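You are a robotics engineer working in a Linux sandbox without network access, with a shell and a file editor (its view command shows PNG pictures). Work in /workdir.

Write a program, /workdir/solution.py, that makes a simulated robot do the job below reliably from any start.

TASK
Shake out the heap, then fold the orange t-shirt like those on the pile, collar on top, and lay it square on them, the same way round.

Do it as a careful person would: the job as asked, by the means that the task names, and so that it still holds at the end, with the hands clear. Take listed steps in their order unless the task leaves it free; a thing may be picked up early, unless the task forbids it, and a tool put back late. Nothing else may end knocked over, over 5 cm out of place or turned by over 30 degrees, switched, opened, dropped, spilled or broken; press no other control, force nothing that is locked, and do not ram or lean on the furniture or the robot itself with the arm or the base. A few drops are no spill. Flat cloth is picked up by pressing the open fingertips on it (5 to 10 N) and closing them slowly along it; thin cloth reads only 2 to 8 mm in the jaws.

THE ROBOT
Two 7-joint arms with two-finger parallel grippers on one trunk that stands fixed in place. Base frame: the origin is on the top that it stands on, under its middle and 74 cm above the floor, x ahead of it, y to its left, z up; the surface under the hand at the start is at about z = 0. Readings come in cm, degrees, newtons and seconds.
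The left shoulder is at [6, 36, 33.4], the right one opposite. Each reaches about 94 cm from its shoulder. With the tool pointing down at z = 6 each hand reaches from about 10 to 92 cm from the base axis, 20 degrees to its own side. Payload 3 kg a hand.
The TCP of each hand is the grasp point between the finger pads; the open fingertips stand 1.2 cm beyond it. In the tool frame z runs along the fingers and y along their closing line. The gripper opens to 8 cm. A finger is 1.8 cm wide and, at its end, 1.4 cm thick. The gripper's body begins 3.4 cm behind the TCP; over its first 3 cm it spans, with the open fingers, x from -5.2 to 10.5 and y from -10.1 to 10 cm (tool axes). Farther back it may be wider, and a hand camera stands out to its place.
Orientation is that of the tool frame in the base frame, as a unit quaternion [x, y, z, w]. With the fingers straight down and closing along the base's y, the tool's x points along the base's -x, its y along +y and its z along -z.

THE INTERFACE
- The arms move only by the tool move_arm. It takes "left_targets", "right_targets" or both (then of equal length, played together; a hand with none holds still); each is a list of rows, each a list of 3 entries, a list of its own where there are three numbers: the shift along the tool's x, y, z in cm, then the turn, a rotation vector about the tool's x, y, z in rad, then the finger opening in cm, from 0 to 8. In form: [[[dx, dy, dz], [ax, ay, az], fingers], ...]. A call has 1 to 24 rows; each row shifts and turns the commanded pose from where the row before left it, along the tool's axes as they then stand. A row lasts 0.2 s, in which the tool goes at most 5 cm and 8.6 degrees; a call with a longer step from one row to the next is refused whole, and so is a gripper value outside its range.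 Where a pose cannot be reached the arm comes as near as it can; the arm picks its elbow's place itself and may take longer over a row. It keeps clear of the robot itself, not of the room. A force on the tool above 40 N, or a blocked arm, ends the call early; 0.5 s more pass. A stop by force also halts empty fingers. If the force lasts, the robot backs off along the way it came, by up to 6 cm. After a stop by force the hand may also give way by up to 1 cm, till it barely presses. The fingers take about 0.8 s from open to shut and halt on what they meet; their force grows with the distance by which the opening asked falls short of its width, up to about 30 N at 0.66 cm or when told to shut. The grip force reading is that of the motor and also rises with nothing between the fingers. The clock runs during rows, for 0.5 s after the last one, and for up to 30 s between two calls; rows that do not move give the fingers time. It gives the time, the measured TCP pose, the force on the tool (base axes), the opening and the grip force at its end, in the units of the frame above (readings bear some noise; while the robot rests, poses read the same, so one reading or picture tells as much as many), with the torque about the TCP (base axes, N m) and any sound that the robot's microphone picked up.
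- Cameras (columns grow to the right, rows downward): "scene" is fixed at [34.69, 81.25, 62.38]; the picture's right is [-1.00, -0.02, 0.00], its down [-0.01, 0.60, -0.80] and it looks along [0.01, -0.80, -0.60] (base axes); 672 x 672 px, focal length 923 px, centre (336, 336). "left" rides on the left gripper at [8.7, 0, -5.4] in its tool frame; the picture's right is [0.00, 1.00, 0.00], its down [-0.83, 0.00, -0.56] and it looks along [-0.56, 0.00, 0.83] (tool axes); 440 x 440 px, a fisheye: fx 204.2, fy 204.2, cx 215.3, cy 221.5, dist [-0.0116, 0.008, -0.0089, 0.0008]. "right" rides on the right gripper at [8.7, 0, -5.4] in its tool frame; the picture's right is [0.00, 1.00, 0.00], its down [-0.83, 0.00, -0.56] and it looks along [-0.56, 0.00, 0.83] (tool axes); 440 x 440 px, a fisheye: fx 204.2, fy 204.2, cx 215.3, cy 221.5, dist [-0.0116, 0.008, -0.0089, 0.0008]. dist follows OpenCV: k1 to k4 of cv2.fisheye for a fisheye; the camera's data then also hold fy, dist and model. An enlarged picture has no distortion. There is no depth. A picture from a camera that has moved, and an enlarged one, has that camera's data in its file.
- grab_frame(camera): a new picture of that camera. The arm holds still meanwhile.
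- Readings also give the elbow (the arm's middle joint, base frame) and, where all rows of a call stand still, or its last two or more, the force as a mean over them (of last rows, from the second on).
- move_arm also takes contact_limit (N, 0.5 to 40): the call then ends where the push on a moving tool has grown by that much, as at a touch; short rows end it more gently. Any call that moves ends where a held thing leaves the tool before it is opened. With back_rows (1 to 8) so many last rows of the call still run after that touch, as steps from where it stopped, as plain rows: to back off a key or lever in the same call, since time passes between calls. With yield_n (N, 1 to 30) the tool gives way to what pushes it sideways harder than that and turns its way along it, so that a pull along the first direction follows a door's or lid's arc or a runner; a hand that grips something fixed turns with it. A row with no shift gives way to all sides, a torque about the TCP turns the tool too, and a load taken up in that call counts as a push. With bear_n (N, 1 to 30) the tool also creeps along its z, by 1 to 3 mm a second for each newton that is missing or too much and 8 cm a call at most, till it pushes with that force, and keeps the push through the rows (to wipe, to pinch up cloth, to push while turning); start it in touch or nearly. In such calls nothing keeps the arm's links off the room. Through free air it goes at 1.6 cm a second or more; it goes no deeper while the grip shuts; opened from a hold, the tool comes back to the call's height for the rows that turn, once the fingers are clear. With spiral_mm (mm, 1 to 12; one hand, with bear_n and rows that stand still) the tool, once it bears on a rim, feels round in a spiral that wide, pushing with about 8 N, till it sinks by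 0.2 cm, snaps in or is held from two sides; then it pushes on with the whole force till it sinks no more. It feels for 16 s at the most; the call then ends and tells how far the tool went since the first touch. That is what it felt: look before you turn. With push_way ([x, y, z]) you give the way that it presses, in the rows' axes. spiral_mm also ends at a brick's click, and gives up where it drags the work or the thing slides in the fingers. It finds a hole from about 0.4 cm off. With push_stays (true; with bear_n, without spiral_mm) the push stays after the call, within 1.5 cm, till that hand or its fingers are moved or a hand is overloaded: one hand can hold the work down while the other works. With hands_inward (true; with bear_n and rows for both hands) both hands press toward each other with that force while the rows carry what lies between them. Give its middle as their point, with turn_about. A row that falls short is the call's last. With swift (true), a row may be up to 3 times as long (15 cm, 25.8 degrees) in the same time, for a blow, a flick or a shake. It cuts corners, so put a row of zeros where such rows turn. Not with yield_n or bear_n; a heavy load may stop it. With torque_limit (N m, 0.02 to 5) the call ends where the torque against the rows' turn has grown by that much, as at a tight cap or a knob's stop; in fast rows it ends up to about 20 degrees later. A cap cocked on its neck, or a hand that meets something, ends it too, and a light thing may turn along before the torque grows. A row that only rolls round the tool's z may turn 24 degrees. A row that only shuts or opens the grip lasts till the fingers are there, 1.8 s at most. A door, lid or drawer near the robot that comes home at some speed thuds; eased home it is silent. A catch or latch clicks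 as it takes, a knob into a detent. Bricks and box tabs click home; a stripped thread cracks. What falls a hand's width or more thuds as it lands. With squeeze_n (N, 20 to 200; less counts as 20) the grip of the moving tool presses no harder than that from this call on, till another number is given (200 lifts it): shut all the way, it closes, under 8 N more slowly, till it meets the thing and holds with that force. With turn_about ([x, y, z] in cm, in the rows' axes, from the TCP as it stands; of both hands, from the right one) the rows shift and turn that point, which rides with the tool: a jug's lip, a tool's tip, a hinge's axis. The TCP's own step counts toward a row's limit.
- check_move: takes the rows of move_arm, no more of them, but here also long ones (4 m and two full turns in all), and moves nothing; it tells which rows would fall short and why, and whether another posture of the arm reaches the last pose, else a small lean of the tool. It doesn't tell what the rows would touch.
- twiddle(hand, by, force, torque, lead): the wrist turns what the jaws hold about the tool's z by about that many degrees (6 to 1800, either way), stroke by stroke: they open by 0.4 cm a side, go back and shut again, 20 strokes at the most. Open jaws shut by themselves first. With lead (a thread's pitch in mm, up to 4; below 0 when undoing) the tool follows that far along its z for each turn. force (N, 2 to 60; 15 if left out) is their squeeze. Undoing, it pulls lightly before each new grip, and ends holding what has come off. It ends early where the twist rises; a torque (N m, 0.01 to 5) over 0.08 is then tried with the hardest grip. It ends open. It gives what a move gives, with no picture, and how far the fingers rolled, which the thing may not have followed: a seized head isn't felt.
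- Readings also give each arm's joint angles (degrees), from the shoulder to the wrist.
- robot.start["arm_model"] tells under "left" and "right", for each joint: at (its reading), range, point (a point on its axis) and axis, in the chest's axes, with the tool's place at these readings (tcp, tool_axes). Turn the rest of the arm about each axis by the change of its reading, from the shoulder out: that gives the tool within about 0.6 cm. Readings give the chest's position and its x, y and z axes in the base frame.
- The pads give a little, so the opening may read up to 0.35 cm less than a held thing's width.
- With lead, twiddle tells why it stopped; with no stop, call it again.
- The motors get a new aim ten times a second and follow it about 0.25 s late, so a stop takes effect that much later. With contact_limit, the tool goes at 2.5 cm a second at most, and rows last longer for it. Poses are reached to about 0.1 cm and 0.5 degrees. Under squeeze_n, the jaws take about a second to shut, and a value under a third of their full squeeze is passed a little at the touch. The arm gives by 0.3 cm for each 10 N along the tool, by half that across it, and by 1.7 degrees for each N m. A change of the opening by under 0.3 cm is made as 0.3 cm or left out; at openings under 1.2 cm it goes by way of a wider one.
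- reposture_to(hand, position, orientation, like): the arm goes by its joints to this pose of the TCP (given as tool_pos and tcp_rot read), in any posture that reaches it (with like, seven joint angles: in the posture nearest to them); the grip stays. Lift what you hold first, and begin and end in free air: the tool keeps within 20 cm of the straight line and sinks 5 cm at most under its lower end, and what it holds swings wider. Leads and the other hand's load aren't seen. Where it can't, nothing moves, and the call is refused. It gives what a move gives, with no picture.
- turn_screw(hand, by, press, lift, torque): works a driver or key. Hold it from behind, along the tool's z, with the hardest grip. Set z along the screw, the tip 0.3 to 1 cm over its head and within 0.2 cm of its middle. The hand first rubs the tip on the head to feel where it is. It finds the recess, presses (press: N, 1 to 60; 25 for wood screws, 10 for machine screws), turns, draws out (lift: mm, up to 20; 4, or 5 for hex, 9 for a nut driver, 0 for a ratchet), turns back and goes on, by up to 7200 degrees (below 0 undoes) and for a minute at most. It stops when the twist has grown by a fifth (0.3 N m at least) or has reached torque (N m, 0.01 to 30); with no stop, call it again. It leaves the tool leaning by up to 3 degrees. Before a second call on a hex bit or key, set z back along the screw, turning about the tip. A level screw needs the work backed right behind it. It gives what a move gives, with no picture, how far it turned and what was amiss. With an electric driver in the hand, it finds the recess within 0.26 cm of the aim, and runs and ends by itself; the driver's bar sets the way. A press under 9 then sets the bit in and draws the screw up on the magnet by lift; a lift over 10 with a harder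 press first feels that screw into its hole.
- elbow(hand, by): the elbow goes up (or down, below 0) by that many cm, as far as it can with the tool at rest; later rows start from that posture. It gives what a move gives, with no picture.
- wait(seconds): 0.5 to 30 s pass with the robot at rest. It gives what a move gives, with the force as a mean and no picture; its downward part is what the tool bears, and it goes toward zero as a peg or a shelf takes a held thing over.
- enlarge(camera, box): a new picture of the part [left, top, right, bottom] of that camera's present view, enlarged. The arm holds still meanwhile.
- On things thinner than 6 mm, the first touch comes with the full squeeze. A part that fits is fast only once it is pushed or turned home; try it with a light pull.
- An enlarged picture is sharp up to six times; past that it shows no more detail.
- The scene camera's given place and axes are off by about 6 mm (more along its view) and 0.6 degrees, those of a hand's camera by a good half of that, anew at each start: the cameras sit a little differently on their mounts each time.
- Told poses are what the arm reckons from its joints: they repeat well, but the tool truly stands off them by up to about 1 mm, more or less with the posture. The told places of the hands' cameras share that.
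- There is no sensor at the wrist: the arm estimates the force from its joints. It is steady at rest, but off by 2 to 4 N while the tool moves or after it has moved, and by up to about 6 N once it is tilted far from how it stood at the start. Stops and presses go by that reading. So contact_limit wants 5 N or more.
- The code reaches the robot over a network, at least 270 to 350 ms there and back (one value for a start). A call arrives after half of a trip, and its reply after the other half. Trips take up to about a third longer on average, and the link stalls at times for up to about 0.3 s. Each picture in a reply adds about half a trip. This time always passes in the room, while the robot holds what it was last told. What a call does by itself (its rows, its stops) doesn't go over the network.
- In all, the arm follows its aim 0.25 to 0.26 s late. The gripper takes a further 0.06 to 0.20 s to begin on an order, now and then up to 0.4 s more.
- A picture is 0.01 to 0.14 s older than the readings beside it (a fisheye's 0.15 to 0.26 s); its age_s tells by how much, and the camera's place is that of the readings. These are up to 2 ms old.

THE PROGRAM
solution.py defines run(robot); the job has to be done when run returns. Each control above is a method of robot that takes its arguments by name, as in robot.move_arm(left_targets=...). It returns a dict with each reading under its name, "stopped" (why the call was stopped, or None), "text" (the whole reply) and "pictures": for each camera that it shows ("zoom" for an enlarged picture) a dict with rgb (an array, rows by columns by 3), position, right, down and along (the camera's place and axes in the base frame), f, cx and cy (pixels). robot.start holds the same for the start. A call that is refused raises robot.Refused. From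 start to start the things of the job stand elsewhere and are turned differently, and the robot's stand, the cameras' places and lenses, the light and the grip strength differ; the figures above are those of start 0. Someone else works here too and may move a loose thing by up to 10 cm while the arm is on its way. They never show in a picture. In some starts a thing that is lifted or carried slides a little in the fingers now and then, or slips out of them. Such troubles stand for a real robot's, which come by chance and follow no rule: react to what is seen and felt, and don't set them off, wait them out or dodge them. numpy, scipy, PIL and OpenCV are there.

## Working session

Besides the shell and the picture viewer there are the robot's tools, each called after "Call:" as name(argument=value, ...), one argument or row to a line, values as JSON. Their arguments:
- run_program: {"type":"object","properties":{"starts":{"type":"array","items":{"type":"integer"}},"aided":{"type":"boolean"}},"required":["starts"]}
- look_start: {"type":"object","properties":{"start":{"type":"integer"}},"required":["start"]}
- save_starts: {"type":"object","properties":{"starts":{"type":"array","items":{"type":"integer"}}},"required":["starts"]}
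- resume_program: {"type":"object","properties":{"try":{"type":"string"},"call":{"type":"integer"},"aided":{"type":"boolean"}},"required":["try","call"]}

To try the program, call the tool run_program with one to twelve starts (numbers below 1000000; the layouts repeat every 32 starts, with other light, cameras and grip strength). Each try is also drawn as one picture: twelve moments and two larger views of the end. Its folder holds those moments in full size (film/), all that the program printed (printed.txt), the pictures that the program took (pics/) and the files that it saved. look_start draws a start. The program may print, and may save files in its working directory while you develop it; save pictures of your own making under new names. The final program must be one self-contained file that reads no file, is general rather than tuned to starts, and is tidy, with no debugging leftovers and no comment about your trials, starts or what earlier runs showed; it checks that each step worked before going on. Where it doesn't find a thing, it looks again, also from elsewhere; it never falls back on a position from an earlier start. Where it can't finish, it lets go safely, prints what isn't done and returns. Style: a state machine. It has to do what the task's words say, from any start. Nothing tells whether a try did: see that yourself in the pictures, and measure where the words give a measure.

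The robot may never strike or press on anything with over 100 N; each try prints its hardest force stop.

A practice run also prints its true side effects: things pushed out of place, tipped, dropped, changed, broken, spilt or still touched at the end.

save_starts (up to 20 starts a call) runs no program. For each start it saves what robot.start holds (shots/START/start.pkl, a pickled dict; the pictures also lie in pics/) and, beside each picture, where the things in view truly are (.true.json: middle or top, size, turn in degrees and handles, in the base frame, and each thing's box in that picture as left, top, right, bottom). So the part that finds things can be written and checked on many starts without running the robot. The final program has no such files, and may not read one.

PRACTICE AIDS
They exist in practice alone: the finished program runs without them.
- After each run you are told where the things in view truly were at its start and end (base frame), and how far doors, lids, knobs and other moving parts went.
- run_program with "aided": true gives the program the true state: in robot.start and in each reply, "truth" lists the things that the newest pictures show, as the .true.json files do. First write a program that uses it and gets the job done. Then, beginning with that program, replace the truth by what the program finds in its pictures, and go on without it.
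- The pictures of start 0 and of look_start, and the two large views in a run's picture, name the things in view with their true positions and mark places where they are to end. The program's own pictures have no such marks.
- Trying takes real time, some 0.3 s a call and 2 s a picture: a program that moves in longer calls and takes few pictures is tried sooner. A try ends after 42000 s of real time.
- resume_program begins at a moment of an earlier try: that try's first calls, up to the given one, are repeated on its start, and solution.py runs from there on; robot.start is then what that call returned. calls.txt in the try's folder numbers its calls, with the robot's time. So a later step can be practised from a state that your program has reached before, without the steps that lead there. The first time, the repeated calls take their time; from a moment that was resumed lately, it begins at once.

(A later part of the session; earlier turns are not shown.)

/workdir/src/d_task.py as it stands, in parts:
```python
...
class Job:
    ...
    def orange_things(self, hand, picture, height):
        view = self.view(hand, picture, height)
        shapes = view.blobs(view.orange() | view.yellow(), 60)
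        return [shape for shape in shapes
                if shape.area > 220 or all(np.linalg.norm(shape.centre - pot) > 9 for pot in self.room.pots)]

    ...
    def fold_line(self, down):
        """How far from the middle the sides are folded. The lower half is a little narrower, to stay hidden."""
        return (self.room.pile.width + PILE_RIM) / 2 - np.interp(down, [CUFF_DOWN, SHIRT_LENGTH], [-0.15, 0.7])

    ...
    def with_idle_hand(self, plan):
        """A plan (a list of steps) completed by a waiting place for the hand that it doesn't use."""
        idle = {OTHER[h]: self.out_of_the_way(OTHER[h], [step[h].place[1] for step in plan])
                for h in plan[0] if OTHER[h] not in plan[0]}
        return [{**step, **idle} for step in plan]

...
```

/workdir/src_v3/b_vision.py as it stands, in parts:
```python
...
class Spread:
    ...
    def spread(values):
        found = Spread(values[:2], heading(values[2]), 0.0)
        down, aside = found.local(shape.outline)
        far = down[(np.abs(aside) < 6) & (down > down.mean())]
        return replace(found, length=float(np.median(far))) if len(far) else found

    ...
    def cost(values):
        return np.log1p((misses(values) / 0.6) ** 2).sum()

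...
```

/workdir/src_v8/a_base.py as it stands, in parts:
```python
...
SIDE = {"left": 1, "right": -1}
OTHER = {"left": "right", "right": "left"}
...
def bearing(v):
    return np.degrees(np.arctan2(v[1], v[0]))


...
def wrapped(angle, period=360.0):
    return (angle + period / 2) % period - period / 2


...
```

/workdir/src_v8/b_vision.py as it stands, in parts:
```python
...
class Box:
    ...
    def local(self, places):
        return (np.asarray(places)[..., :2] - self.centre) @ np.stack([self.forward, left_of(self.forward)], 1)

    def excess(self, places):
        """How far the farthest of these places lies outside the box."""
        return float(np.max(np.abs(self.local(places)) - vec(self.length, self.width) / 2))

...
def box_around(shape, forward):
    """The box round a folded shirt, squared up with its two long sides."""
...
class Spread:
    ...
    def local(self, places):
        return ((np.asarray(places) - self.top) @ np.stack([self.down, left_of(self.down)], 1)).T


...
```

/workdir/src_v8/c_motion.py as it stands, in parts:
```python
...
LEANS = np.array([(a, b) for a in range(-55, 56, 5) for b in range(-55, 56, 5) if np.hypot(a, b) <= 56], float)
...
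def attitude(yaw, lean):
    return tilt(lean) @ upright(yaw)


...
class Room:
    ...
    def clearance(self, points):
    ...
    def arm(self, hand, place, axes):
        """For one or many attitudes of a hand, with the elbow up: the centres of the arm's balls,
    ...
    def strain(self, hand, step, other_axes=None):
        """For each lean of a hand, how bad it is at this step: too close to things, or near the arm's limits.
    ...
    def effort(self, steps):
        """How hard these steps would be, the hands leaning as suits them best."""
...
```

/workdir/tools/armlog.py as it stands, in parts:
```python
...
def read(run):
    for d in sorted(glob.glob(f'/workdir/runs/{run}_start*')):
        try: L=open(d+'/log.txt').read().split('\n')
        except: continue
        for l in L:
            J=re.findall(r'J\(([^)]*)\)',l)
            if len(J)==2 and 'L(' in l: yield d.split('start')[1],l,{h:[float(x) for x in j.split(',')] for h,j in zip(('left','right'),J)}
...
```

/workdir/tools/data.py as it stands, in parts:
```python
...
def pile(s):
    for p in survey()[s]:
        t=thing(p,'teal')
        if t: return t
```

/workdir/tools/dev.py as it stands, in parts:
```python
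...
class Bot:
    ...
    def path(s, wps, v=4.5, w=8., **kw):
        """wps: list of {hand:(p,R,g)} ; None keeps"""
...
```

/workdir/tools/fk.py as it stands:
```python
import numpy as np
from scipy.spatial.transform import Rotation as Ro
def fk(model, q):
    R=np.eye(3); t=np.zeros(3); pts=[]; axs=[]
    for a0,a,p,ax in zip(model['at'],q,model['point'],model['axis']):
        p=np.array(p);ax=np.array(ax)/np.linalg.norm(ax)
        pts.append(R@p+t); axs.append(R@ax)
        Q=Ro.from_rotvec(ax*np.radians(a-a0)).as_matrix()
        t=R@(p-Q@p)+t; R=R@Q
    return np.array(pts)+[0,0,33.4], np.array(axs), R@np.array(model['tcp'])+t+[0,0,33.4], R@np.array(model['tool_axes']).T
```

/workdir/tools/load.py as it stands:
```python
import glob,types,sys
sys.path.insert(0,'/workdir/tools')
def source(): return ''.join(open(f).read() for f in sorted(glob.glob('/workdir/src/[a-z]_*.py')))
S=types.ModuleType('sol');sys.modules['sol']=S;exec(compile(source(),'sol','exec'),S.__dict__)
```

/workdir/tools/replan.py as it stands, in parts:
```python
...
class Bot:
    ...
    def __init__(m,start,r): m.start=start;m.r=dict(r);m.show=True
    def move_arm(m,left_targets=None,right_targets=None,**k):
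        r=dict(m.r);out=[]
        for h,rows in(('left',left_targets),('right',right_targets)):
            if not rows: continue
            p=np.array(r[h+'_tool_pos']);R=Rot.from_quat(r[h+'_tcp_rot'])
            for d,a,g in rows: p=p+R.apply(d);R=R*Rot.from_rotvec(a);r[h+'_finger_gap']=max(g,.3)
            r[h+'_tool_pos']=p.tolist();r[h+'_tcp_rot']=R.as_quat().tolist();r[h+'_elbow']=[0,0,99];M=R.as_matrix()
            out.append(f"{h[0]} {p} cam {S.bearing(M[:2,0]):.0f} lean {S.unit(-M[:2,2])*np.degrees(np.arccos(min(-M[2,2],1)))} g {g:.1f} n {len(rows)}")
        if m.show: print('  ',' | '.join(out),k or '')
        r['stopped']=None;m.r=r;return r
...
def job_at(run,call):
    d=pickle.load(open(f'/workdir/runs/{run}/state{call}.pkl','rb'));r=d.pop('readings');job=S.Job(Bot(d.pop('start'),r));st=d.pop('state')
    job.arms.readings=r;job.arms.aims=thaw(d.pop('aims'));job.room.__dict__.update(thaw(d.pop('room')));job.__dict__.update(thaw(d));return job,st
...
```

View /workdir/viz/a.png

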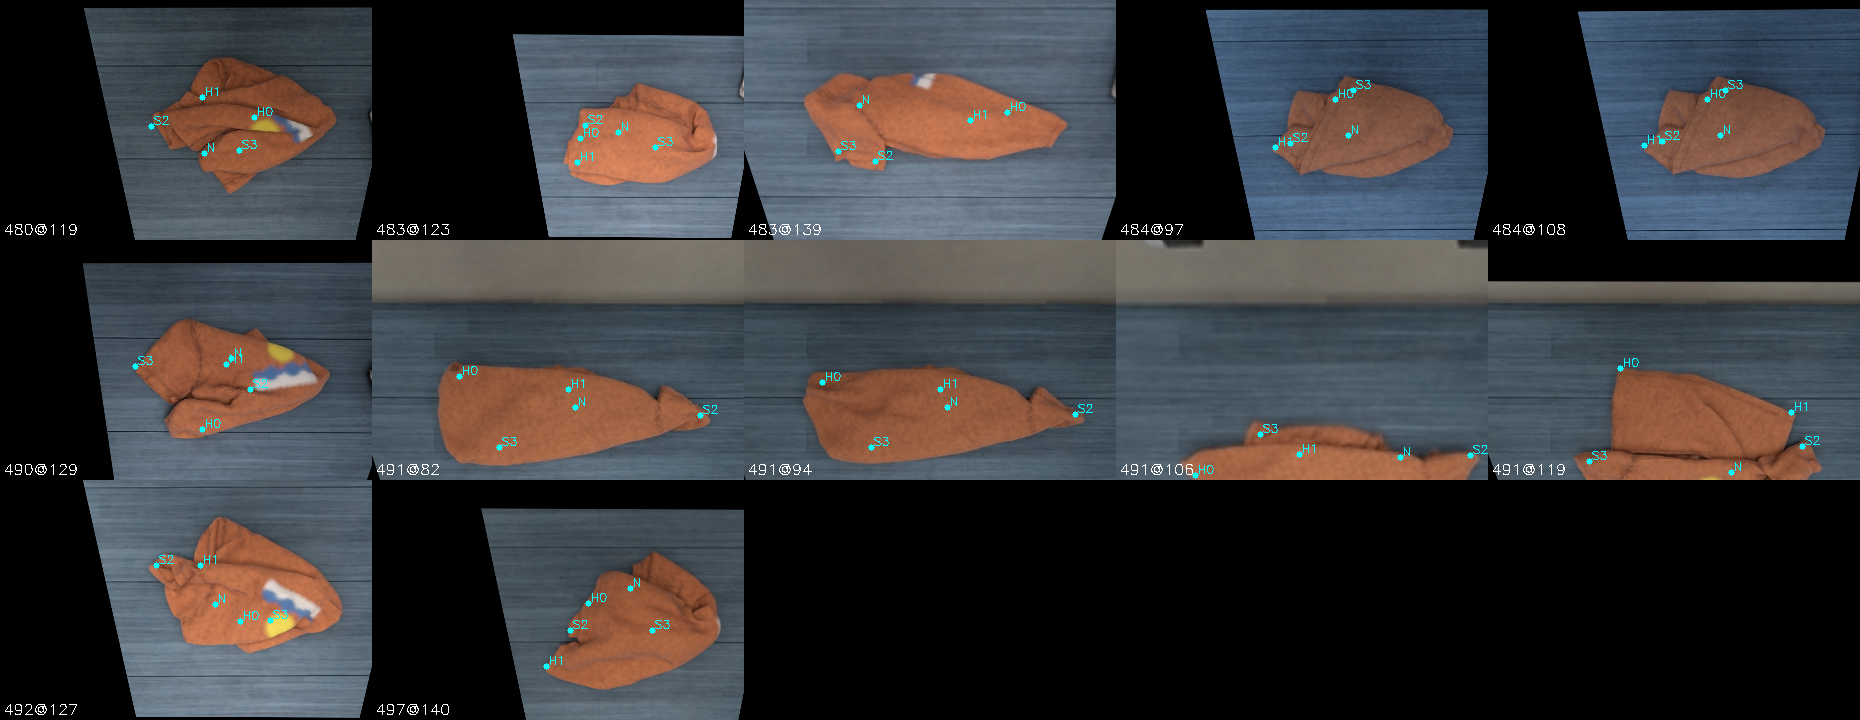

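```bash
cd /workdir; cat > /tmp/pk.py <<'E'
import sys,glob,pickle,numpy as np,re
sys.path.insert(0,'/workdir/tools')
from replan import job_at,S
for run in sys.argv[1:]:
  for d in sorted(glob.glob(f'/workdir/runs/{run}_start*')):
    P=pickle.load(open(d+'/pics.pkl','rb')); calls=sorted(int(f.split('state')[1][:-4]) for f in glob.glob(d+'/state*.pkl'))
    out=''
    for tag in('inspect_packet','check'):
        p=next((p for p in P if p['tag']==tag and p['zoom']),None)
        if p is None: continue
        job,st=job_at(d.split('/')[-1],max(c for c in calls if c<p['call'])); pile=job.room.pile
        shirt=job.orange_things(p['cam'],p,1.3 if tag!='check' else 5.2)[0]; b=S.box_around(shirt,-job.spread.down if tag!='check' else pile.forward)
        t=[t for t in p['truth'] or [] if t['name'].startswith('orange')][0]
        loc=lambda q:b.local(np.array(q))
        n=loc(t['neck']); H=np.array([loc(q) for q in t['own_corners'][:2]])
        o=b.local(shirt.outline); f=[o[(np.abs(o[:,1]-s*5.5)<1)&(o[:,0]<0),0].mean() for s in(1,-1)]
        out+=f" | L {b.length:.1f} W {b.width:.1f} neck-fold {n[0]+b.length/2:.1f} nlat {n[1]:.1f} hem-neck {H[0,0]-n[0]:.1f} {H[1,0]-n[0]:.1f} hlat {H[:,1].mean():.1f} foldskew {f[0]-f[1]:.1f} exc {b.excess(shirt.outline):.1f} fill {shirt.area/b.length/b.width:.2f}"
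        if tag!='check': out+=' pl %.1f turn %.0f'%(pile.length,S.wrapped(S.bearing(b.forward)-S.bearing(-job.spread.down)))
    print(d[-3:],out)
E
python3 /tmp/pk.py 028 029; grep -A3 -E "== (fold_hem|inspect_packet|draw_in|stack)" runs/029_start509/notes.txt | cut -c1-200;  grep -E " (fold_hem|stack) " runs/029_start509/log.txt | sed -E 's/ J\([^)]*\)//g; s/move_arm //;s/ F\([^)]*\)//g' | cut -c1-170
```

```text
448  | L 20.8 W 16.6 neck-fold 19.4 nlat 1.2 hem-neck -5.1 -4.3 hlat 0.9 foldskew -0.7 exc 0.6 fill 0.96 pl 21.0 turn -2 | L 21.7 W 16.5 neck-fold 21.0 nlat 0.4 hem-neck -1.6 -2.4 hlat 0.0 foldskew 0.5 exc 1.0 fill 0.95
450  | L 23.1 W 17.8 neck-fold 22.7 nlat 1.1 hem-neck -3.3 -2.8 hlat -0.9 foldskew 0.4 exc 0.9 fill 0.95 pl 21.7 turn -2 | L 25.1 W 18.1 neck-fold 23.9 nlat 1.5 hem-neck -9.0 -5.5 hlat -0.1 foldskew -1.7 exc 0.7 fill 0.94
451  | L 20.6 W 16.5 neck-fold 18.4 nlat -0.3 hem-neck -3.9 1.1 hlat 0.1 foldskew -0.3 exc 0.3 fill 0.97 pl 21.0 turn -0 | L 20.3 W 16.5 neck-fold 19.9 nlat 0.3 hem-neck -0.2 -1.7 hlat 0.4 foldskew -0.2 exc 0.7 fill 0.97
452  | L 22.4 W 16.8 neck-fold 21.6 nlat -0.7 hem-neck -9.4 -9.3 hlat -1.1 foldskew -0.4 exc 0.4 fill 0.96 pl 21.3 turn -0 | L 22.8 W 17.7 neck-fold 21.8 nlat 1.2 hem-neck -4.5 -5.3 hlat -0.5 foldskew 0.2 exc 0.5 fill 0.94
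455  | L 22.1 W 17.2 neck-fold 21.3 nlat 0.6 hem-neck -0.9 -1.2 hlat 0.3 foldskew -0.5 exc 0.5 fill 0.96 pl 21.3 turn -1 | L 23.4 W 17.9 neck-fold 22.9 nlat -0.4 hem-neck -4.6 -4.7 hlat -1.2 foldskew -0.2 exc 0.5 fill 0.96
457  | L 22.3 W 17.4 neck-fold 20.5 nlat -0.1 hem-neck -8.6 -6.8 hlat 0.3 foldskew 0.3 exc 0.8 fill 0.95 pl 21.6 turn -0 | L 24.6 W 18.6 neck-fold 22.5 nlat 4.3 hem-neck -6.8 -4.7 hlat -3.6 foldskew -1.2 exc 1.4 fill 0.92
458  | L 21.3 W 16.3 neck-fold 20.8 nlat 0.9 hem-neck -9.0 -9.0 hlat -0.2 foldskew -0.3 exc 0.3 fill 0.97 pl 21.3 turn -1 | L 22.7 W 16.9 neck-fold 21.5 nlat -0.1 hem-neck -4.8 -4.6 hlat -0.3 foldskew -0.2 exc 0.4 fill 0.97
460  | L 21.6 W 16.8 neck-fold 20.2 nlat 1.3 hem-neck -6.7 -7.4 hlat 0.5 foldskew -0.8 exc 0.9 fill 0.95 pl 21.0 turn -3 | L 19.4 W 15.8 neck-fold 17.8 nlat 0.2 hem-neck -1.3 -1.0 hlat -0.9 foldskew -0.9 exc 1.0 fill 0.93
462  | L 21.4 W 17.9 neck-fold 20.1 nlat -0.8 hem-neck 1.6 -0.9 hlat -0.7 foldskew -0.2 exc 0.3 fill 0.97 pl 20.9 turn 1 | L 22.2 W 17.8 neck-fold 21.9 nlat -0.2 hem-neck -4.2 -6.5 hlat 1.6 foldskew 0.3 exc 0.7 fill 0.96
467  | L 22.7 W 18.7 neck-fold 22.0 nlat -0.7 hem-neck -8.7 -4.3 hlat 0.1 foldskew -0.7 exc 0.3 fill 0.96 pl 21.3 turn -2 | L 23.8 W 18.3 neck-fold 23.4 nlat 0.5 hem-neck -6.5 -7.1 hlat -1.2 foldskew 0.1 exc 0.5 fill 0.96
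470  | L 22.2 W 17.0 neck-fold 20.9 nlat 0.1 hem-neck -9.1 -8.3 hlat 0.5 foldskew 0.1 exc 0.9 fill 0.95 pl 21.6 turn 1 | L 23.4 W 17.0 neck-fold 22.0 nlat 0.8 hem-neck -5.0 -4.1 hlat -1.2 foldskew -0.7 exc 0.6 fill 0.94
477 
480  | L 21.3 W 16.9 neck-fold 21.0 nlat -1.4 hem-neck 0.1 -1.0 hlat -0.1 foldskew -0.5 exc 0.3 fill 0.96 pl 21.5 turn 1 | L 22.3 W 17.4 neck-fold 22.3 nlat 0.6 hem-neck -5.4 -5.3 hlat -1.5 foldskew 0.8 exc 0.4 fill 0.96
483  | L 21.5 W 17.1 neck-fold 19.9 nlat 0.1 hem-neck 2.2 1.0 hlat 0.1 foldskew -0.2 exc 0.2 fill 0.98 pl 20.9 turn 1 | L 20.9 W 17.0 neck-fold 19.9 nlat 0.2 hem-neck 0.3 -0.7 hlat 0.4 foldskew -0.4 exc 0.6 fill 0.98
484  | L 22.3 W 22.3 neck-fold 20.5 nlat -1.9 hem-neck -6.7 -8.4 hlat 10.9 foldskew -0.8 exc 5.0 fill 0.90 pl 21.4 turn -8
490  | L 20.8 W 17.3 neck-fold 20.2 nlat 0.4 hem-neck 1.1 0.9 hlat 0.0 foldskew 0.1 exc 0.3 fill 0.99 pl 21.2 turn -1 | L 21.8 W 18.1 neck-fold 20.9 nlat -0.4 hem-neck -2.1 -2.8 hlat 0.1 foldskew 0.6 exc 0.9 fill 0.96
491 
492  | L 21.7 W 18.8 neck-fold 20.6 nlat -0.9 hem-neck 0.4 1.0 hlat -0.4 foldskew 0.6 exc 0.5 fill 0.95 pl 21.7 turn 2 | L 23.0 W 18.9 neck-fold 22.1 nlat 0.8 hem-neck -2.5 -3.3 hlat -0.2 foldskew -0.2 exc 2.8 fill 0.96
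496  | L 23.0 W 17.5 neck-fold 18.7 nlat -0.3 hem-neck 4.6 2.5 hlat 0.7 foldskew -0.8 exc 0.5 fill 0.93 pl 20.9 turn 1 | L 21.7 W 17.1 neck-fold 19.6 nlat 0.4 hem-neck 2.3 0.3 hlat 0.2 foldskew 0.5 exc 0.7 fill 0.95
497  | L 21.6 W 18.0 neck-fold 19.4 nlat 0.0 hem-neck 2.7 2.2 hlat 0.1 foldskew 0.1 exc 0.5 fill 0.99 pl 20.8 turn -1 | L 20.7 W 17.6 neck-fold 19.5 nlat -1.3 hem-neck 1.2 0.3 hlat -1.0 foldskew -0.3 exc 1.1 fill 0.95
498  | L 22.0 W 18.4 neck-fold 19.4 nlat -0.7 hem-neck 2.7 1.2 hlat -1.7 foldskew -0.3 exc 0.3 fill 0.93 pl 21.2 turn -2 | L 21.2 W 18.0 neck-fold 20.8 nlat 0.3 hem-neck -1.1 -1.6 hlat 0.2 foldskew 0.0 exc 0.8 fill 0.98
502  | L 22.1 W 18.9 neck-fold 21.3 nlat -1.7 hem-neck 0.4 -0.3 hlat 1.7 foldskew -0.7 exc 0.6 fill 0.94 pl 21.4 turn 3 | L 22.6 W 18.6 neck-fold 20.9 nlat 2.7 hem-neck -1.3 -1.5 hlat -1.4 foldskew -0.1 exc 0.7 fill 0.93
509  | L 19.8 W 18.6 neck-fold 18.8 nlat 0.1 hem-neck -5.7 -4.8 hlat -0.1 foldskew -0.5 exc 0.5 fill 0.96 pl 21.1 turn -1
510  | L 20.7 W 19.2 neck-fold 19.7 nlat 1.5 hem-neck -10.6 -12.0 hlat 1.5 foldskew -0.2 exc 0.6 fill 0.93 pl 21.7 turn -1 | L 21.2 W 19.9 neck-fold 20.1 nlat -1.9 hem-neck -2.9 -2.7 hlat 1.6 foldskew -0.5 exc 1.6 fill 0.95
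== draw_in call 124 t 310.4 real 4786
== inspect_sides call 131 t 339.9 real 5384
   spread Spread(top=([ 4.5, -0.3]), down=([1., 0.]), length=33.26, collar_shows=True)
   over [array([], dtype=float64), array([], dtype=float64)]
--
== fold_hem call 135 t 344.5 real 5404
== inspect_packet call 143 t 366.3 real 5930
   packet Box(centre=([14.5, -0. ]), forward=([-1., -0.]), length=(19.82), width=(18.60))
   excess 0.5 off [-23.3  39.4] turn -171.4 pile 21.1 17.2 sun False
   open 0.25 top 5.7 neck [5.6, -0.3, 0.2]
== stack call 148 t 374.3 real 5954
== check call 157 t 407.5 real 6894
136 fold_hem elbow t=347.2 n=0 L(34.0,-0.2,38.0) g8.0 R(36.1,-29.2,37.9) g8.0  
137 fold_hem t=351.6 n=17 L(34.8,7.3,13.0) g5.88 R(35.7,-5.5,13.0) g7.0  
138 fold_hem t=353.6 n=5 L(35.0,8.1,3.3) g5.88 R(36.1,-6.9,3.3) g7.0  
139 fold_hem t=355.8 n=7 L(34.9,7.7,2.2) g5.88 R(36.0,-5.9,1.8) g6.97  
140 fold_hem t=358.9 n=8 L(32.3,7.3,1.9) g0.49 R(32.8,-5.6,1.8) g0.65  
141 fold_hem t=362.5 n=13 L(10.9,6.8,4.8) g0.48 R(11.5,-6.8,4.8) g0.61  
142 fold_hem t=365.0 n=7 L(12.6,7.1,7.2) g2.98 R(13.2,-8.4,6.6) g3.01  
143 fold_hem t=366.3 n=2 L(12.6,7.1,13.2) g2.98 R(13.2,-8.4,12.5) g3.01  
149 stack t=381.8 n=17 L(22.2,6.9,13.0) g5.88 R(22.7,-6.5,13.1) g6.5  
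150 stack t=383.8 n=5 L(22.9,8.0,4.1) g5.88 R(23.6,-8.6,4.2) g6.5  
151 stack t=386.0 n=7 L(22.6,7.5,2.8) g5.88 R(23.1,-7.4,2.5) g6.47  
152 stack t=389.1 n=8 L(19.8,7.1,2.6) g0.84 R(20.0,-6.8,2.2) g0.79  
153 stack t=393.4 n=15 L(29.1,-11.8,26.5) g0.79 R(28.4,-26.0,26.6) g0.76  
154 stack t=397.9 n=14 L(46.4,-36.9,26.2) g0.74 R(44.7,-50.9,26.4) g0.72  
155 stack t=402.1 n=16 L(28.0,-34.4,7.6) g0.76 R(26.0,-48.6,7.5) g0.7  
156 stack t=405.8 n=7 L(25.4,-33.0,10.1) g3.55 R(23.9,-49.4,9.9) g3.48  
157 stack t=407.5 n=2 L(25.4,-33.0,16.1) g3.55 R(23.9,-49.4,16.0) g3.48  
```

```bash
cd /workdir; cat > /tmp/why.py <<'E'
import sys; sys.path.insert(0,'/workdir/tools')
from replan import *
job,st=job_at(sys.argv[1],sys.argv[2]); job.arms.robot.show=False
class Done(Exception): pass
def parts(room,hand,step,other_axes):
    aim=step[hand]; cost=room.strain(hand,step,other_axes); k=cost.argmin(); axes=S.attitude(aim.yaw,S.LEANS[k])
    balls,stretch,bend=room.arm(hand,aim.place,axes); ob=room.arm(S.OTHER[hand],step[S.OTHER[hand]].place,other_axes)[0]
    cl=room.clearance(balls)-S.BALL_RADII; ap=S.cdist(balls,ob)-S.BALLS_APART
    return f"{hand[0]} {aim.place} y{aim.yaw:.0f} c{cost[k]:.0f} lean{S.LEANS[k]} room{cl.min():.1f}({cl.argmin()}) h{(balls[:,2]-S.BALL_RADII).min():.1f} ap{ap.min():.1f}{np.unravel_index(ap.argmin(),ap.shape)[0]},{np.unravel_index(ap.argmin(),ap.shape)[1]} st{stretch:.0f} b{bend:.0f}"
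def e(plans,drawbacks=None):
    room=job.room; ef=np.array([room.effort(job.with_idle_hand(p)) for p in plans]); d=np.array(drawbacks if drawbacks is not None else 0*ef)
    order=list(np.argsort(ef+d)[:int(sys.argv[3])])+[i for i in np.argsort(ef) if len(plans[i][0])==2][:2]
    for i in dict.fromkeys(order):
        print('effort %.0f + %.0f'%(ef[i],d[i]))
        for step in job.with_idle_hand(plans[i]):
            axes={}
            for hand in('left','right','left'):
                c=room.strain(hand,step,axes.get(S.OTHER[hand])); axes[hand]=S.attitude(step[hand].yaw,S.LEANS[c.argmin()])
            print('    ',' | '.join(parts(room,h,step,axes[S.OTHER[h]]) for h in S.HANDS))
    raise Done
job.easiest=e
try: getattr(job,st)()
except Done: pass
E
python3 /tmp/why.py 029_start510 67 1; echo; python3 /tmp/why.py 029_start509 102 1; grep -E "over|spread " runs/029_start510/notes.txt | cut -c1-150
```

```text
effort 7 + 45
     l [36.  57.2 38. ] y0 c0 lean[10.  0.] room7.5(18) h40.0 ap19.49,4 st41 b79 | r [50.2 28.2  2.3] y0 c6 lean[-15.   0.] room1.1(18) h3.1 ap19.44,9 st68 b42
     l [36.  57.2 38. ] y0 c0 lean[10.  0.] room7.5(18) h40.0 ap21.09,4 st41 b79 | r [50.3 23.7  5.8] y0 c1 lean[-20.   0.] room1.5(18) h5.7 ap21.04,9 st63 b34
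     l [36.  57.2 38. ] y0 c0 lean[10.  0.] room7.5(18) h40.0 ap26.49,4 st41 b79 | r [50.3 19.3  2.6] y0 c1 lean[-20.   0.] room1.5(18) h2.5 ap26.44,9 st60 b27
effort 89 + 0
     l [50.2 28.2  2.3] y0 c16 lean[-10.  -5.] room0.6(18) h4.0 ap1.122,16 st38 b2 | r [24.2 31.   2.3] y180 c64 lean[-20. -20.] room0.9(3) h2.2 ap1.116,22 st59 b12
     l [50.3 23.7  5.8] y0 c4 lean[-20. -25.] room1.4(18) h4.8 ap1.322,14 st41 b22 | r [24.3 24.5  7.3] y180 c8 lean[-45. -25.] room1.2(10) h5.6 ap1.314,22 st53 b22
     l [50.3 19.3  2.6] y0 c3 lean[-20. -20.] room1.4(18) h2.3 ap1.422,16 st43 b18 | r [24.3 18.   2.6] y180 c2 lean[-25.   0.] room2.2(21) h3.6 ap1.416,22 st50 b25
effort 148 + 0
     l [24.2 31.   2.3] y180 c111 lean[ 5. 25.] room0.4(20) h1.5 ap1.022,22 st23 b14 | r [50.2 28.2  2.3] y0 c18 lean[-15. -10.] room1.1(18) h3.1 ap1.022,22 st65 b27
     l [24.3 24.5  7.3] y180 c27 lean[10. 55.] room1.4(20) h1.4 ap2.614,13 st23 b47 | r [50.3 23.7  5.8] y0 c1 lean[-20.   0.] room1.5(18) h5.7 ap2.613,14 st63 b34
     l [24.3 18.   2.6] y180 c32 lean[ 5. 30.] room1.8(20) h0.9 ap1.222,4 st23 b4 | r [50.3 19.3  2.6] y0 c7 lean[-20. -15.] room1.5(18) h2.4 ap1.24,22 st58 b7

effort 11 + 45
     l [ 44.7 -14.9   2.3] y1 c9 lean[-20.   0.] room1.0(18) h2.2 ap18.94,11 st54 b20 | r [ 36.  -43.9  38. ] y0 c0 lean[10.  0.] room4.0(4) h40.0 ap18.911,4 st37 b83
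     l [44.6 -8.9  7.2] y1 c2 lean[-20.  -5.] room1.2(18) h7.0 ap19.54,11 st50 b24 | r [ 36.  -43.9  38. ] y0 c0 lean[10.  0.] room4.0(4) h40.0 ap19.511,4 st37 b83
     l [44.4 -2.9  3. ] y1 c2 lean[-20. -15.] room1.3(18) h2.7 ap23.54,11 st49 b29 | r [ 36.  -43.9  38. ] y0 c0 lean[10.  0.] room4.0(4) h40.0 ap23.511,4 st37 b83
effort 120 + 0
     l [ 44.7 -14.9   2.3] y1 c11 lean[-15.   0.] room0.6(18) h3.1 ap0.522,3 st54 b22 | r [ 17.9 -18.8   2.3] y1 c97 lean[ 0. 25.] room0.4(20) h1.5 ap0.53,22 st23 b23
     l [44.6 -8.9  7.2] y1 c2 lean[-20.  -5.] room1.2(18) h7.0 ap1.521,4 st50 b24 | r [ 17.7 -10.4   9. ] y1 c2 lean[-5. 20.] room2.4(22) h9.1 ap1.54,21 st26 b36
     l [44.4 -2.9  3. ] y1 c2 lean[-20. -15.] room1.3(18) h2.7 ap2.022,3 st49 b29 | r [17.6 -2.   3. ] y1 c7 lean[-5.  5.] room0.9(14) h5.0 ap2.03,22 st31 b10
effort 1349 + 0
     l [ 44.7 -14.9   2.3] y1 c9 lean[-15.   0.] room0.6(18) h3.1 ap1.016,16 st54 b22 | r [ 17.9 -18.8   2.3] y181 c1025 lean[15.  0.] room0.2(20) h3.1 ap1.016,16 st23 b10
     l [44.6 -8.9  7.2] y1 c2 lean[-20.  -5.] room1.2(18) h7.0 ap1.516,16 st50 b24 | r [ 17.7 -10.4   9. ] y181 c7 lean[ 10. -15.] room2.2(21) h9.9 ap1.516,16 st24 b10
     l [44.4 -2.9  3. ] y1 c4 lean[-15. -10.] room0.9(18) h3.7 ap1.222,16 st48 b24 | r [17.6 -2.   3. ] y181 c5 lean[-15.  10.] room0.9(4) h4.7 ap1.216,22 st33 b19
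== recover call 44 t 109.5 real 1905
   spread Spread(top=([11. , 13.8]), down=([1., 0.]), length=43.0, collar_shows=False)
   spread Spread(top=([10.9, 13.9]), down=([1., 0.]), length=42.96, collar_shows=True)
   over [array([39.4, 15.1, 13.5, 18.1]), array([39.5, 14.6, 13.5, 19.2])]
   spread Spread(top=([11.8, 14.8]), down=([ 1., -0.]), length=42.16, collar_shows=True)
   over [array([13.5, 16.6]), array([38.7, 14.8, 13.6, 19.7])]
   spread Spread(top=([11.7, 14.7]), down=([ 1., -0.]), length=42.14, collar_shows=True)
   over [array([], dtype=float64), array([38.6, 14.9, 13.5, 19.6])]
   spread Spread(top=([11.8, 14.5]), down=([ 1., -0.]), length=42.46, collar_shows=True)
   over [array([], dtype=float64), array([], dtype=float64)]
   spread Spread(top=([12.4, 14.9]), down=([ 1., -0.]), length=30.79, collar_shows=True)
   over [array([], dtype=float64), array([], dtype=float64)]
```

```bash
cd /workdir; for s in 498 490 509 510; do echo $s; grep -E " draw_in move" runs/029_start$s/log.txt | grep -E "n=(5|6|7|8) " | sed -E 's/ J\([^)]*\)//g; s/move_arm //; s/draw_in //' | cut -c1-130 | head -12; done; python3 tools/pinches.py 029 2>&1 | tail -40 | cut -c1-200
```

```text
498
76 t=183.1 n=5 L(43.0,15.3,3.6) g4.99 F(-0.2,0.8,-1.2) R(44.3,-2.4,3.4) g4.99 F(0.7,0.2,-0.8)  
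77 t=185.3 n=7 L(42.9,14.7,2.1) g5.02 F(-1.1,5.3,10.5) R(44.1,-2.1,2.0) g4.99 F(-0.2,-2.6,7.4)  
78 t=188.3 n=8 L(43.4,13.7,1.9) g0.0 F(-1.0,0.6,0.0) R(43.4,-1.3,1.8) g0.31 F(1.4,1.7,-0.2)  
87 t=211.3 n=5 L(43.0,14.6,3.7) g4.99 F(-0.7,0.1,-0.1) R(43.9,-2.2,3.2) g4.93 F(0.9,2.1,1.1)  
88 t=213.7 n=7 L(43.1,14.7,2.1) g4.99 F(-1.1,0.6,0.0) R(44.0,-2.3,1.9) g4.93 F(1.5,1.5,0.5) stopped in row 7 (right hand): the arm
101 t=245.5 n=7 L(43.2,14.7,3.9) g4.9 F(-0.8,-0.4,-0.1) R(43.4,-2.1,3.2) g4.9 F(0.1,2.1,0.2)  
102 t=247.8 n=7 L(43.1,14.1,2.4) g4.87 F(-2.1,1.2,10.3) R(43.6,-1.8,1.8) g4.87 F(-3.7,1.4,9.0)  
103 t=250.5 n=8 L(43.6,13.2,2.2) g0.22 F(-1.4,-1.0,0.4) R(43.4,-1.5,1.8) g0.37 F(0.2,2.7,4.1) stopped in row 8 (left hand): the ar
104 t=252.6 n=6 L(33.7,13.0,3.2) g0.22 F(-0.6,-0.2,-0.2) R(33.5,-0.7,3.1) g0.37 F(-0.1,1.6,1.3)  
105 t=255.3 n=7 L(34.5,14.0,5.9) g3.01 F(-0.6,-0.6,-0.7) R(33.7,-0.9,6.0) g2.94 F(1.1,0.5,0.1)  
490
74 t=185.2 n=5 L(45.2,9.2,3.6) g5.0 F(0.8,-3.5,1.2) R(44.4,-7.9,3.9) g5.0 F(-1.6,1.1,3.1)  
75 t=187.4 n=7 L(44.9,9.0,2.2) g5.03 F(-0.6,2.3,10.1) R(44.0,-7.3,2.7) g5.0 F(-0.8,-0.5,1.6)  
76 t=189.9 n=8 L(44.3,8.0,1.7) g0.38 F(2.3,-1.2,3.2) R(44.2,-5.9,2.0) g0.3 F(-2.3,-0.7,2.9)  
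77 t=192.0 n=6 L(40.5,7.8,3.2) g0.38 F(1.4,-5.0,1.2) R(40.3,-5.6,3.1) g0.3 F(-1.3,0.2,2.9)  
78 t=194.5 n=7 L(41.2,8.7,6.0) g2.98 F(2.0,-1.2,1.0) R(41.0,-7.1,5.7) g3.02 F(-0.5,1.4,-0.5)  
509
126 t=319.3 n=5 L(39.0,8.9,3.5) g5.0 F(0.4,-0.5,1.5) R(38.4,-9.4,3.7) g5.0 F(0.7,-0.2,-1.3)  
127 t=321.6 n=7 L(38.9,8.6,2.0) g4.98 F(-0.6,0.0,4.5) R(38.1,-8.7,2.3) g5.02 F(1.1,-3.8,9.2)  
128 t=324.6 n=8 L(38.2,7.8,1.7) g0.43 F(1.4,-0.8,2.3) R(38.6,-7.5,2.0) g0.22 F(0.8,-2.7,-0.9)  
129 t=326.7 n=6 L(28.4,7.5,3.2) g0.42 F(-0.3,-0.4,3.5) R(28.6,-7.6,3.2) g0.22 F(1.3,2.0,0.5)  
130 t=338.6 n=7 L(29.4,7.8,5.9) g3.02 F(-0.7,-0.7,-0.5) R(29.8,-8.8,5.6) g3.01 F(-1.5,1.5,-4.0)  
510
104 t=270.7 n=5 L(43.9,24.1,3.6) g4.99 F(0.6,0.5,0.2) R(45.2,6.0,3.5) g4.99 F(0.4,0.2,-0.2)  
105 t=273.0 n=7 L(43.8,23.5,2.1) g4.99 F(1.0,3.0,12.3) R(45.1,6.2,2.0) g5.02 F(-0.6,-1.9,5.1)  
106 t=275.9 n=8 L(44.3,22.6,2.1) g0.38 F(0.8,1.6,-0.6) R(44.4,7.1,1.7) g0.41 F(1.5,0.9,1.4)  
107 t=278.0 n=6 L(34.2,22.4,3.2) g0.38 F(1.4,0.8,2.7) R(34.1,7.1,3.1) g0.41 F(1.6,0.5,2.9)  
108 t=285.3 n=7 L(34.9,23.4,5.9) g3.02 F(0.2,0.3,-1.4) R(34.9,6.6,5.9) g3.0 F(-0.4,1.1,-2.0)  
spread_out  L 029_start510  40 ( 35.0, 25.7,1.8) drift 1.6 @ -86 along   1 across  14 gap 0.38 
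spread_out  L 029_start490  40 ( 33.0, 19.5,1.7) drift 1.6 @ -72 along   0 across  16 gap 0.33 
spread_out  L 029_start510  57 ( 34.5, 25.8,1.7) drift 1.7 @ -82 along  -3 across  16 gap 0.31 
spread_out  R 029_start491  40 ( 36.4,-13.4,1.7) drift 1.6 @  91 along   0 across -11 gap 0.26 
spread_out  R 029_start498  37 ( 41.3, -8.9,1.7) drift 1.6 @  91 along   0 across -10 gap 0.28 
spread_out  R 029_start491 123 ( 31.2,-12.5,1.7) drift 1.4 @  82 along   1 across -10 gap 0.23 
spread_out  R 029_start509  39 ( 36.9, -9.5,1.6) drift 1.6 @  97 along  -2 across -10 gap 0.28 
spread_out  R 029_start480  38 ( 51.7,-12.0,1.6) drift 1.6 @  87 along   0 across  -5 gap 0.25 
spread_out  R 029_start483  39 ( 51.5,-13.5,1.5) drift 1.5 @  90 along   0 across  -5 gap 0.30 
spread_out  R 029_start496  52 ( 50.7, -6.7,1.6) drift 1.6 @  94 along  -1 across  -5 gap 0.27 
spread_out  R 029_start490  40 ( 40.0, -4.1,1.5) drift 1.5 @ 114 along  -2 across  -5 gap 0.25 
spread_out  R 029_start497  41 ( 51.5,-12.5,1.6) drift 1.6 @  90 along   0 across  -5 gap 0.22 
spread_out  R 029_start484  39 ( 52.6,-14.4,1.5) drift 1.6 @  90 along  -1 across  -4 gap 0.25 
spread_out  R 029_start502  50 ( 49.2,-16.6,1.5) drift 1.5 @  86 along  -0 across  -4 gap 0.33 
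spread_out  R 029_start510  57 ( 40.4,  1.8,1.5) drift 1.6 @ 109 along  -2 across  -4 gap 0.34 
spread_out  R 029_start510  40 ( 39.7,  1.0,1.5) drift 1.6 @ 105 along  -2 across  -4 gap 0.36 
spread_out  R 029_start492  53 ( 51.8,-14.7,1.6) drift 1.6 @  94 along  -0 across  -4 gap 0.38 
spread_out  R 029_start509  54 ( 44.0,-12.9,1.7) drift 1.5 @  91 along   6 across  10 gap 0.35 
spread_out  R 029_start509  73 ( 44.5,-13.2,1.8) drift 1.5 @  87 along   5 across  16 gap 0.25 
spread_out  R 029_start491  55 ( 44.9,-12.1,1.9) drift 1.6 @  80 along   2 across  16 gap 0.29 
stack       L 029_start496 101 ( 31.6, 19.4,2.1) drift 2.6 @-173 along -13 across -25 gap 0.97 
stack       L 029_start492 102 ( 35.0,  6.2,2.1) drift 3.1 @-172 along -13 across -24 gap 0.90 
stack       L 029_start490  98 ( 26.2,  7.7,2.3) drift 2.8 @-174 along -17 across -24 gap 0.85 
stack       L 029_start510 130 ( 28.4, 22.4,2.5) drift 2.7 @-174 along -16 across -23 gap 0.79 
stack       L 029_start483  89 ( 35.0,  8.0,2.4) drift 2.7 @-172 along -14 across -23 gap 0.87 
stack       L 029_start502 101 ( 35.0,  5.8,2.1) drift 2.6 @-167 along -15 across -22 gap 0.85 
stack       L 029_start498 128 ( 26.6, 11.9,2.1) drift 2.7 @ 180 along -14 across -19 gap 0.90 
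stack       L 029_start509 152 ( 19.8,  7.1,2.6) drift 2.8 @-173 along -17 across -18 gap 0.84 
stack       L 029_start480  85 ( 28.0,  7.1,2.1) drift 2.7 @-174 along -12 across -18 gap 0.76 
stack       L 029_start497  98 ( 26.0,  5.6,2.1) drift 2.6 @-176 along -11 across -14 gap 0.85 
stack       R 029_start510 130 ( 27.9,  8.5,2.2) drift 2.7 @ 173 along -12 across  18 gap 0.89 
stack       R 029_start496 101 ( 31.4,  6.4,2.1) drift 3.1 @ 175 along -11 across  19 gap 0.78 
stack       R 029_start502 101 ( 35.9, -7.9,2.2) drift 3.2 @ 177 along -16 across  29 gap 0.83 
stack       R 029_start492 102 ( 35.3, -7.5,1.9) drift 2.8 @ 176 along -10 across  29 gap 0.80 
stack       R 029_start498 128 ( 25.4, -1.8,2.1) drift 3.0 @ 169 along -16 across  31 gap 0.81 
stack       R 029_start490  98 ( 25.7, -5.0,2.1) drift 2.7 @ 169 along -16 across  32 gap 0.85 
stack       R 029_start483  89 ( 35.2, -4.7,2.2) drift 2.8 @ 170 along -14 across  32 gap 0.84 
stack       R 029_start509 152 ( 20.0, -6.8,2.2) drift 3.0 @ 173 along -19 across  32 gap 0.79 
stack       R 029_start497  98 ( 25.7, -7.9,2.4) drift 2.6 @ 173 along -14 across  33 gap 0.85 
stack       R 029_start480  85 ( 27.9, -5.1,2.1) drift 2.9 @ 170 along -14 across  33 gap 0.70 
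```

```bash
cd /workdir; cat > /tmp/ov.py <<'E'
import sys,glob,pickle,numpy as np,re
sys.path.insert(0,'/workdir/tools')
from replan import job_at,S
for run in sys.argv[1:]:
  for d in sorted(glob.glob(f'/workdir/runs/{run}_start*')):
    m=re.search(r'== (fold_hem|draw_in) call (\d+)',open(d+'/notes.txt').read())
    if not m: continue
    job,st=job_at(d.split('/')[-1],m.group(2)); dn,a=job.spread.local(job.shirt.outline)
    print(d[-3:],'line %.1f'%job.fold_line(10),*[h[0]+' '+' '.join('%.1f'%(np.max(S.SIDE[h]*a[(dn>lo)&(dn<hi)])-job.fold_line((lo+hi)/2)) for lo,hi in((2,7),(7,14),(14,21),(21,30),(30,37),(37,42)))+'  ' for h in S.HANDS])
E
python3 /tmp/ov.py 028 029
```

```text
448 line 9.0 l 0.2 0.2 -0.1 0.2 0.3 0.1   r -1.3 -1.2 -0.9 -0.4 -0.1 0.1  
450 line 9.3 l -0.8 -0.7 -0.5 -0.2 0.0 -0.2   r -1.5 -1.4 -1.3 -0.6 -0.3 -0.2  
451 line 8.9 l -0.8 -0.8 -0.7 -0.3 -0.0 -0.0   r -1.1 -0.9 -0.6 -0.4 -0.1 -0.0  
452 line 9.2 l -0.9 -0.9 -0.6 0.1 0.3 0.5   r -0.2 -0.2 -0.2 0.0 0.1 0.1  
455 line 9.1 l -0.1 -0.0 0.2 0.4 0.4 0.2   r -1.0 -0.7 -0.5 -0.1 0.1 0.1  
457 line 9.2 l -0.8 -0.8 -0.3 0.1 0.3 0.4   r -0.2 -0.1 0.1 0.3 0.4 0.4  
458 line 9.1 l -0.3 -0.6 -0.8 -0.5 -0.3 -0.4   r -1.3 -1.1 -0.6 -0.4 -0.2 -0.4  
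460 line 9.0 l 0.1 0.2 0.0 0.2 0.1 -0.0   r -1.8 -1.7 -1.3 -0.7 -0.2 -0.0  
462 line 9.2 l -0.7 -0.8 -0.6 -0.4 0.0 -0.0   r 0.6 0.6 0.4 0.6 0.2 0.1  
467 line 9.2 l 0.0 -0.1 -0.1 0.3 0.5 0.8   r 0.4 0.4 0.8 1.0 0.9 0.5  
470 line 9.2 l -0.7 -0.8 -0.5 -0.1 0.1 0.1   r -0.7 -0.6 -0.5 -0.1 0.2 0.0  
477 line 8.9 l 0.5 0.8 1.1 1.2 1.0 -0.1   r -0.3 0.3 0.1 0.0 0.1 -0.1  
480 line 9.2 l -1.2 -1.0 -0.5 -0.2 0.0 0.1   r 0.0 0.1 -0.4 -0.2 -0.1 0.0  
483 line 9.0 l -0.4 -0.4 -0.1 0.1 0.3 0.1   r -0.6 -0.7 -0.7 -0.1 0.1 0.2  
484 line 9.1 l -0.8 -0.8 -0.6 -0.0 0.2 0.2   r -0.2 -0.2 -0.1 0.2 0.4 0.3  
490 line 9.0 l -0.4 -0.5 -0.5 -0.0 0.2 0.3   r -0.6 -0.5 -0.3 0.0 0.2 0.3  
492 line 9.3 l -0.4 -0.3 -0.1 0.2 0.4 0.3   r 0.8 0.8 0.5 0.6 0.6 0.3  
496 line 9.3 l -0.3 -0.3 -0.4 0.1 0.4 0.3   r -0.6 -0.4 -0.3 -0.1 0.2 0.3  
497 line 8.9 l -0.5 -0.5 -0.4 0.1 0.3 0.4   r 0.3 0.3 0.2 0.4 0.7 0.6  
498 line 9.2 l -0.6 -0.7 -0.5 -0.1 0.4 0.6   r 1.0 1.0 0.9 1.0 0.8 0.6  
502 line 9.1 l -0.4 -0.5 -0.4 0.1 0.4 0.6   r -0.6 -0.5 -0.6 0.1 0.5 0.7  
509 line 9.0 l 0.4 0.3 0.4 0.6 0.8 0.7   r -0.0 0.4 0.7 1.0 1.0 0.7  
510 line 9.3 l 1.0 1.9 2.0 1.6 1.4 0.2   r -1.2 -1.0 -0.6 -0.2 0.2 0.4  
```

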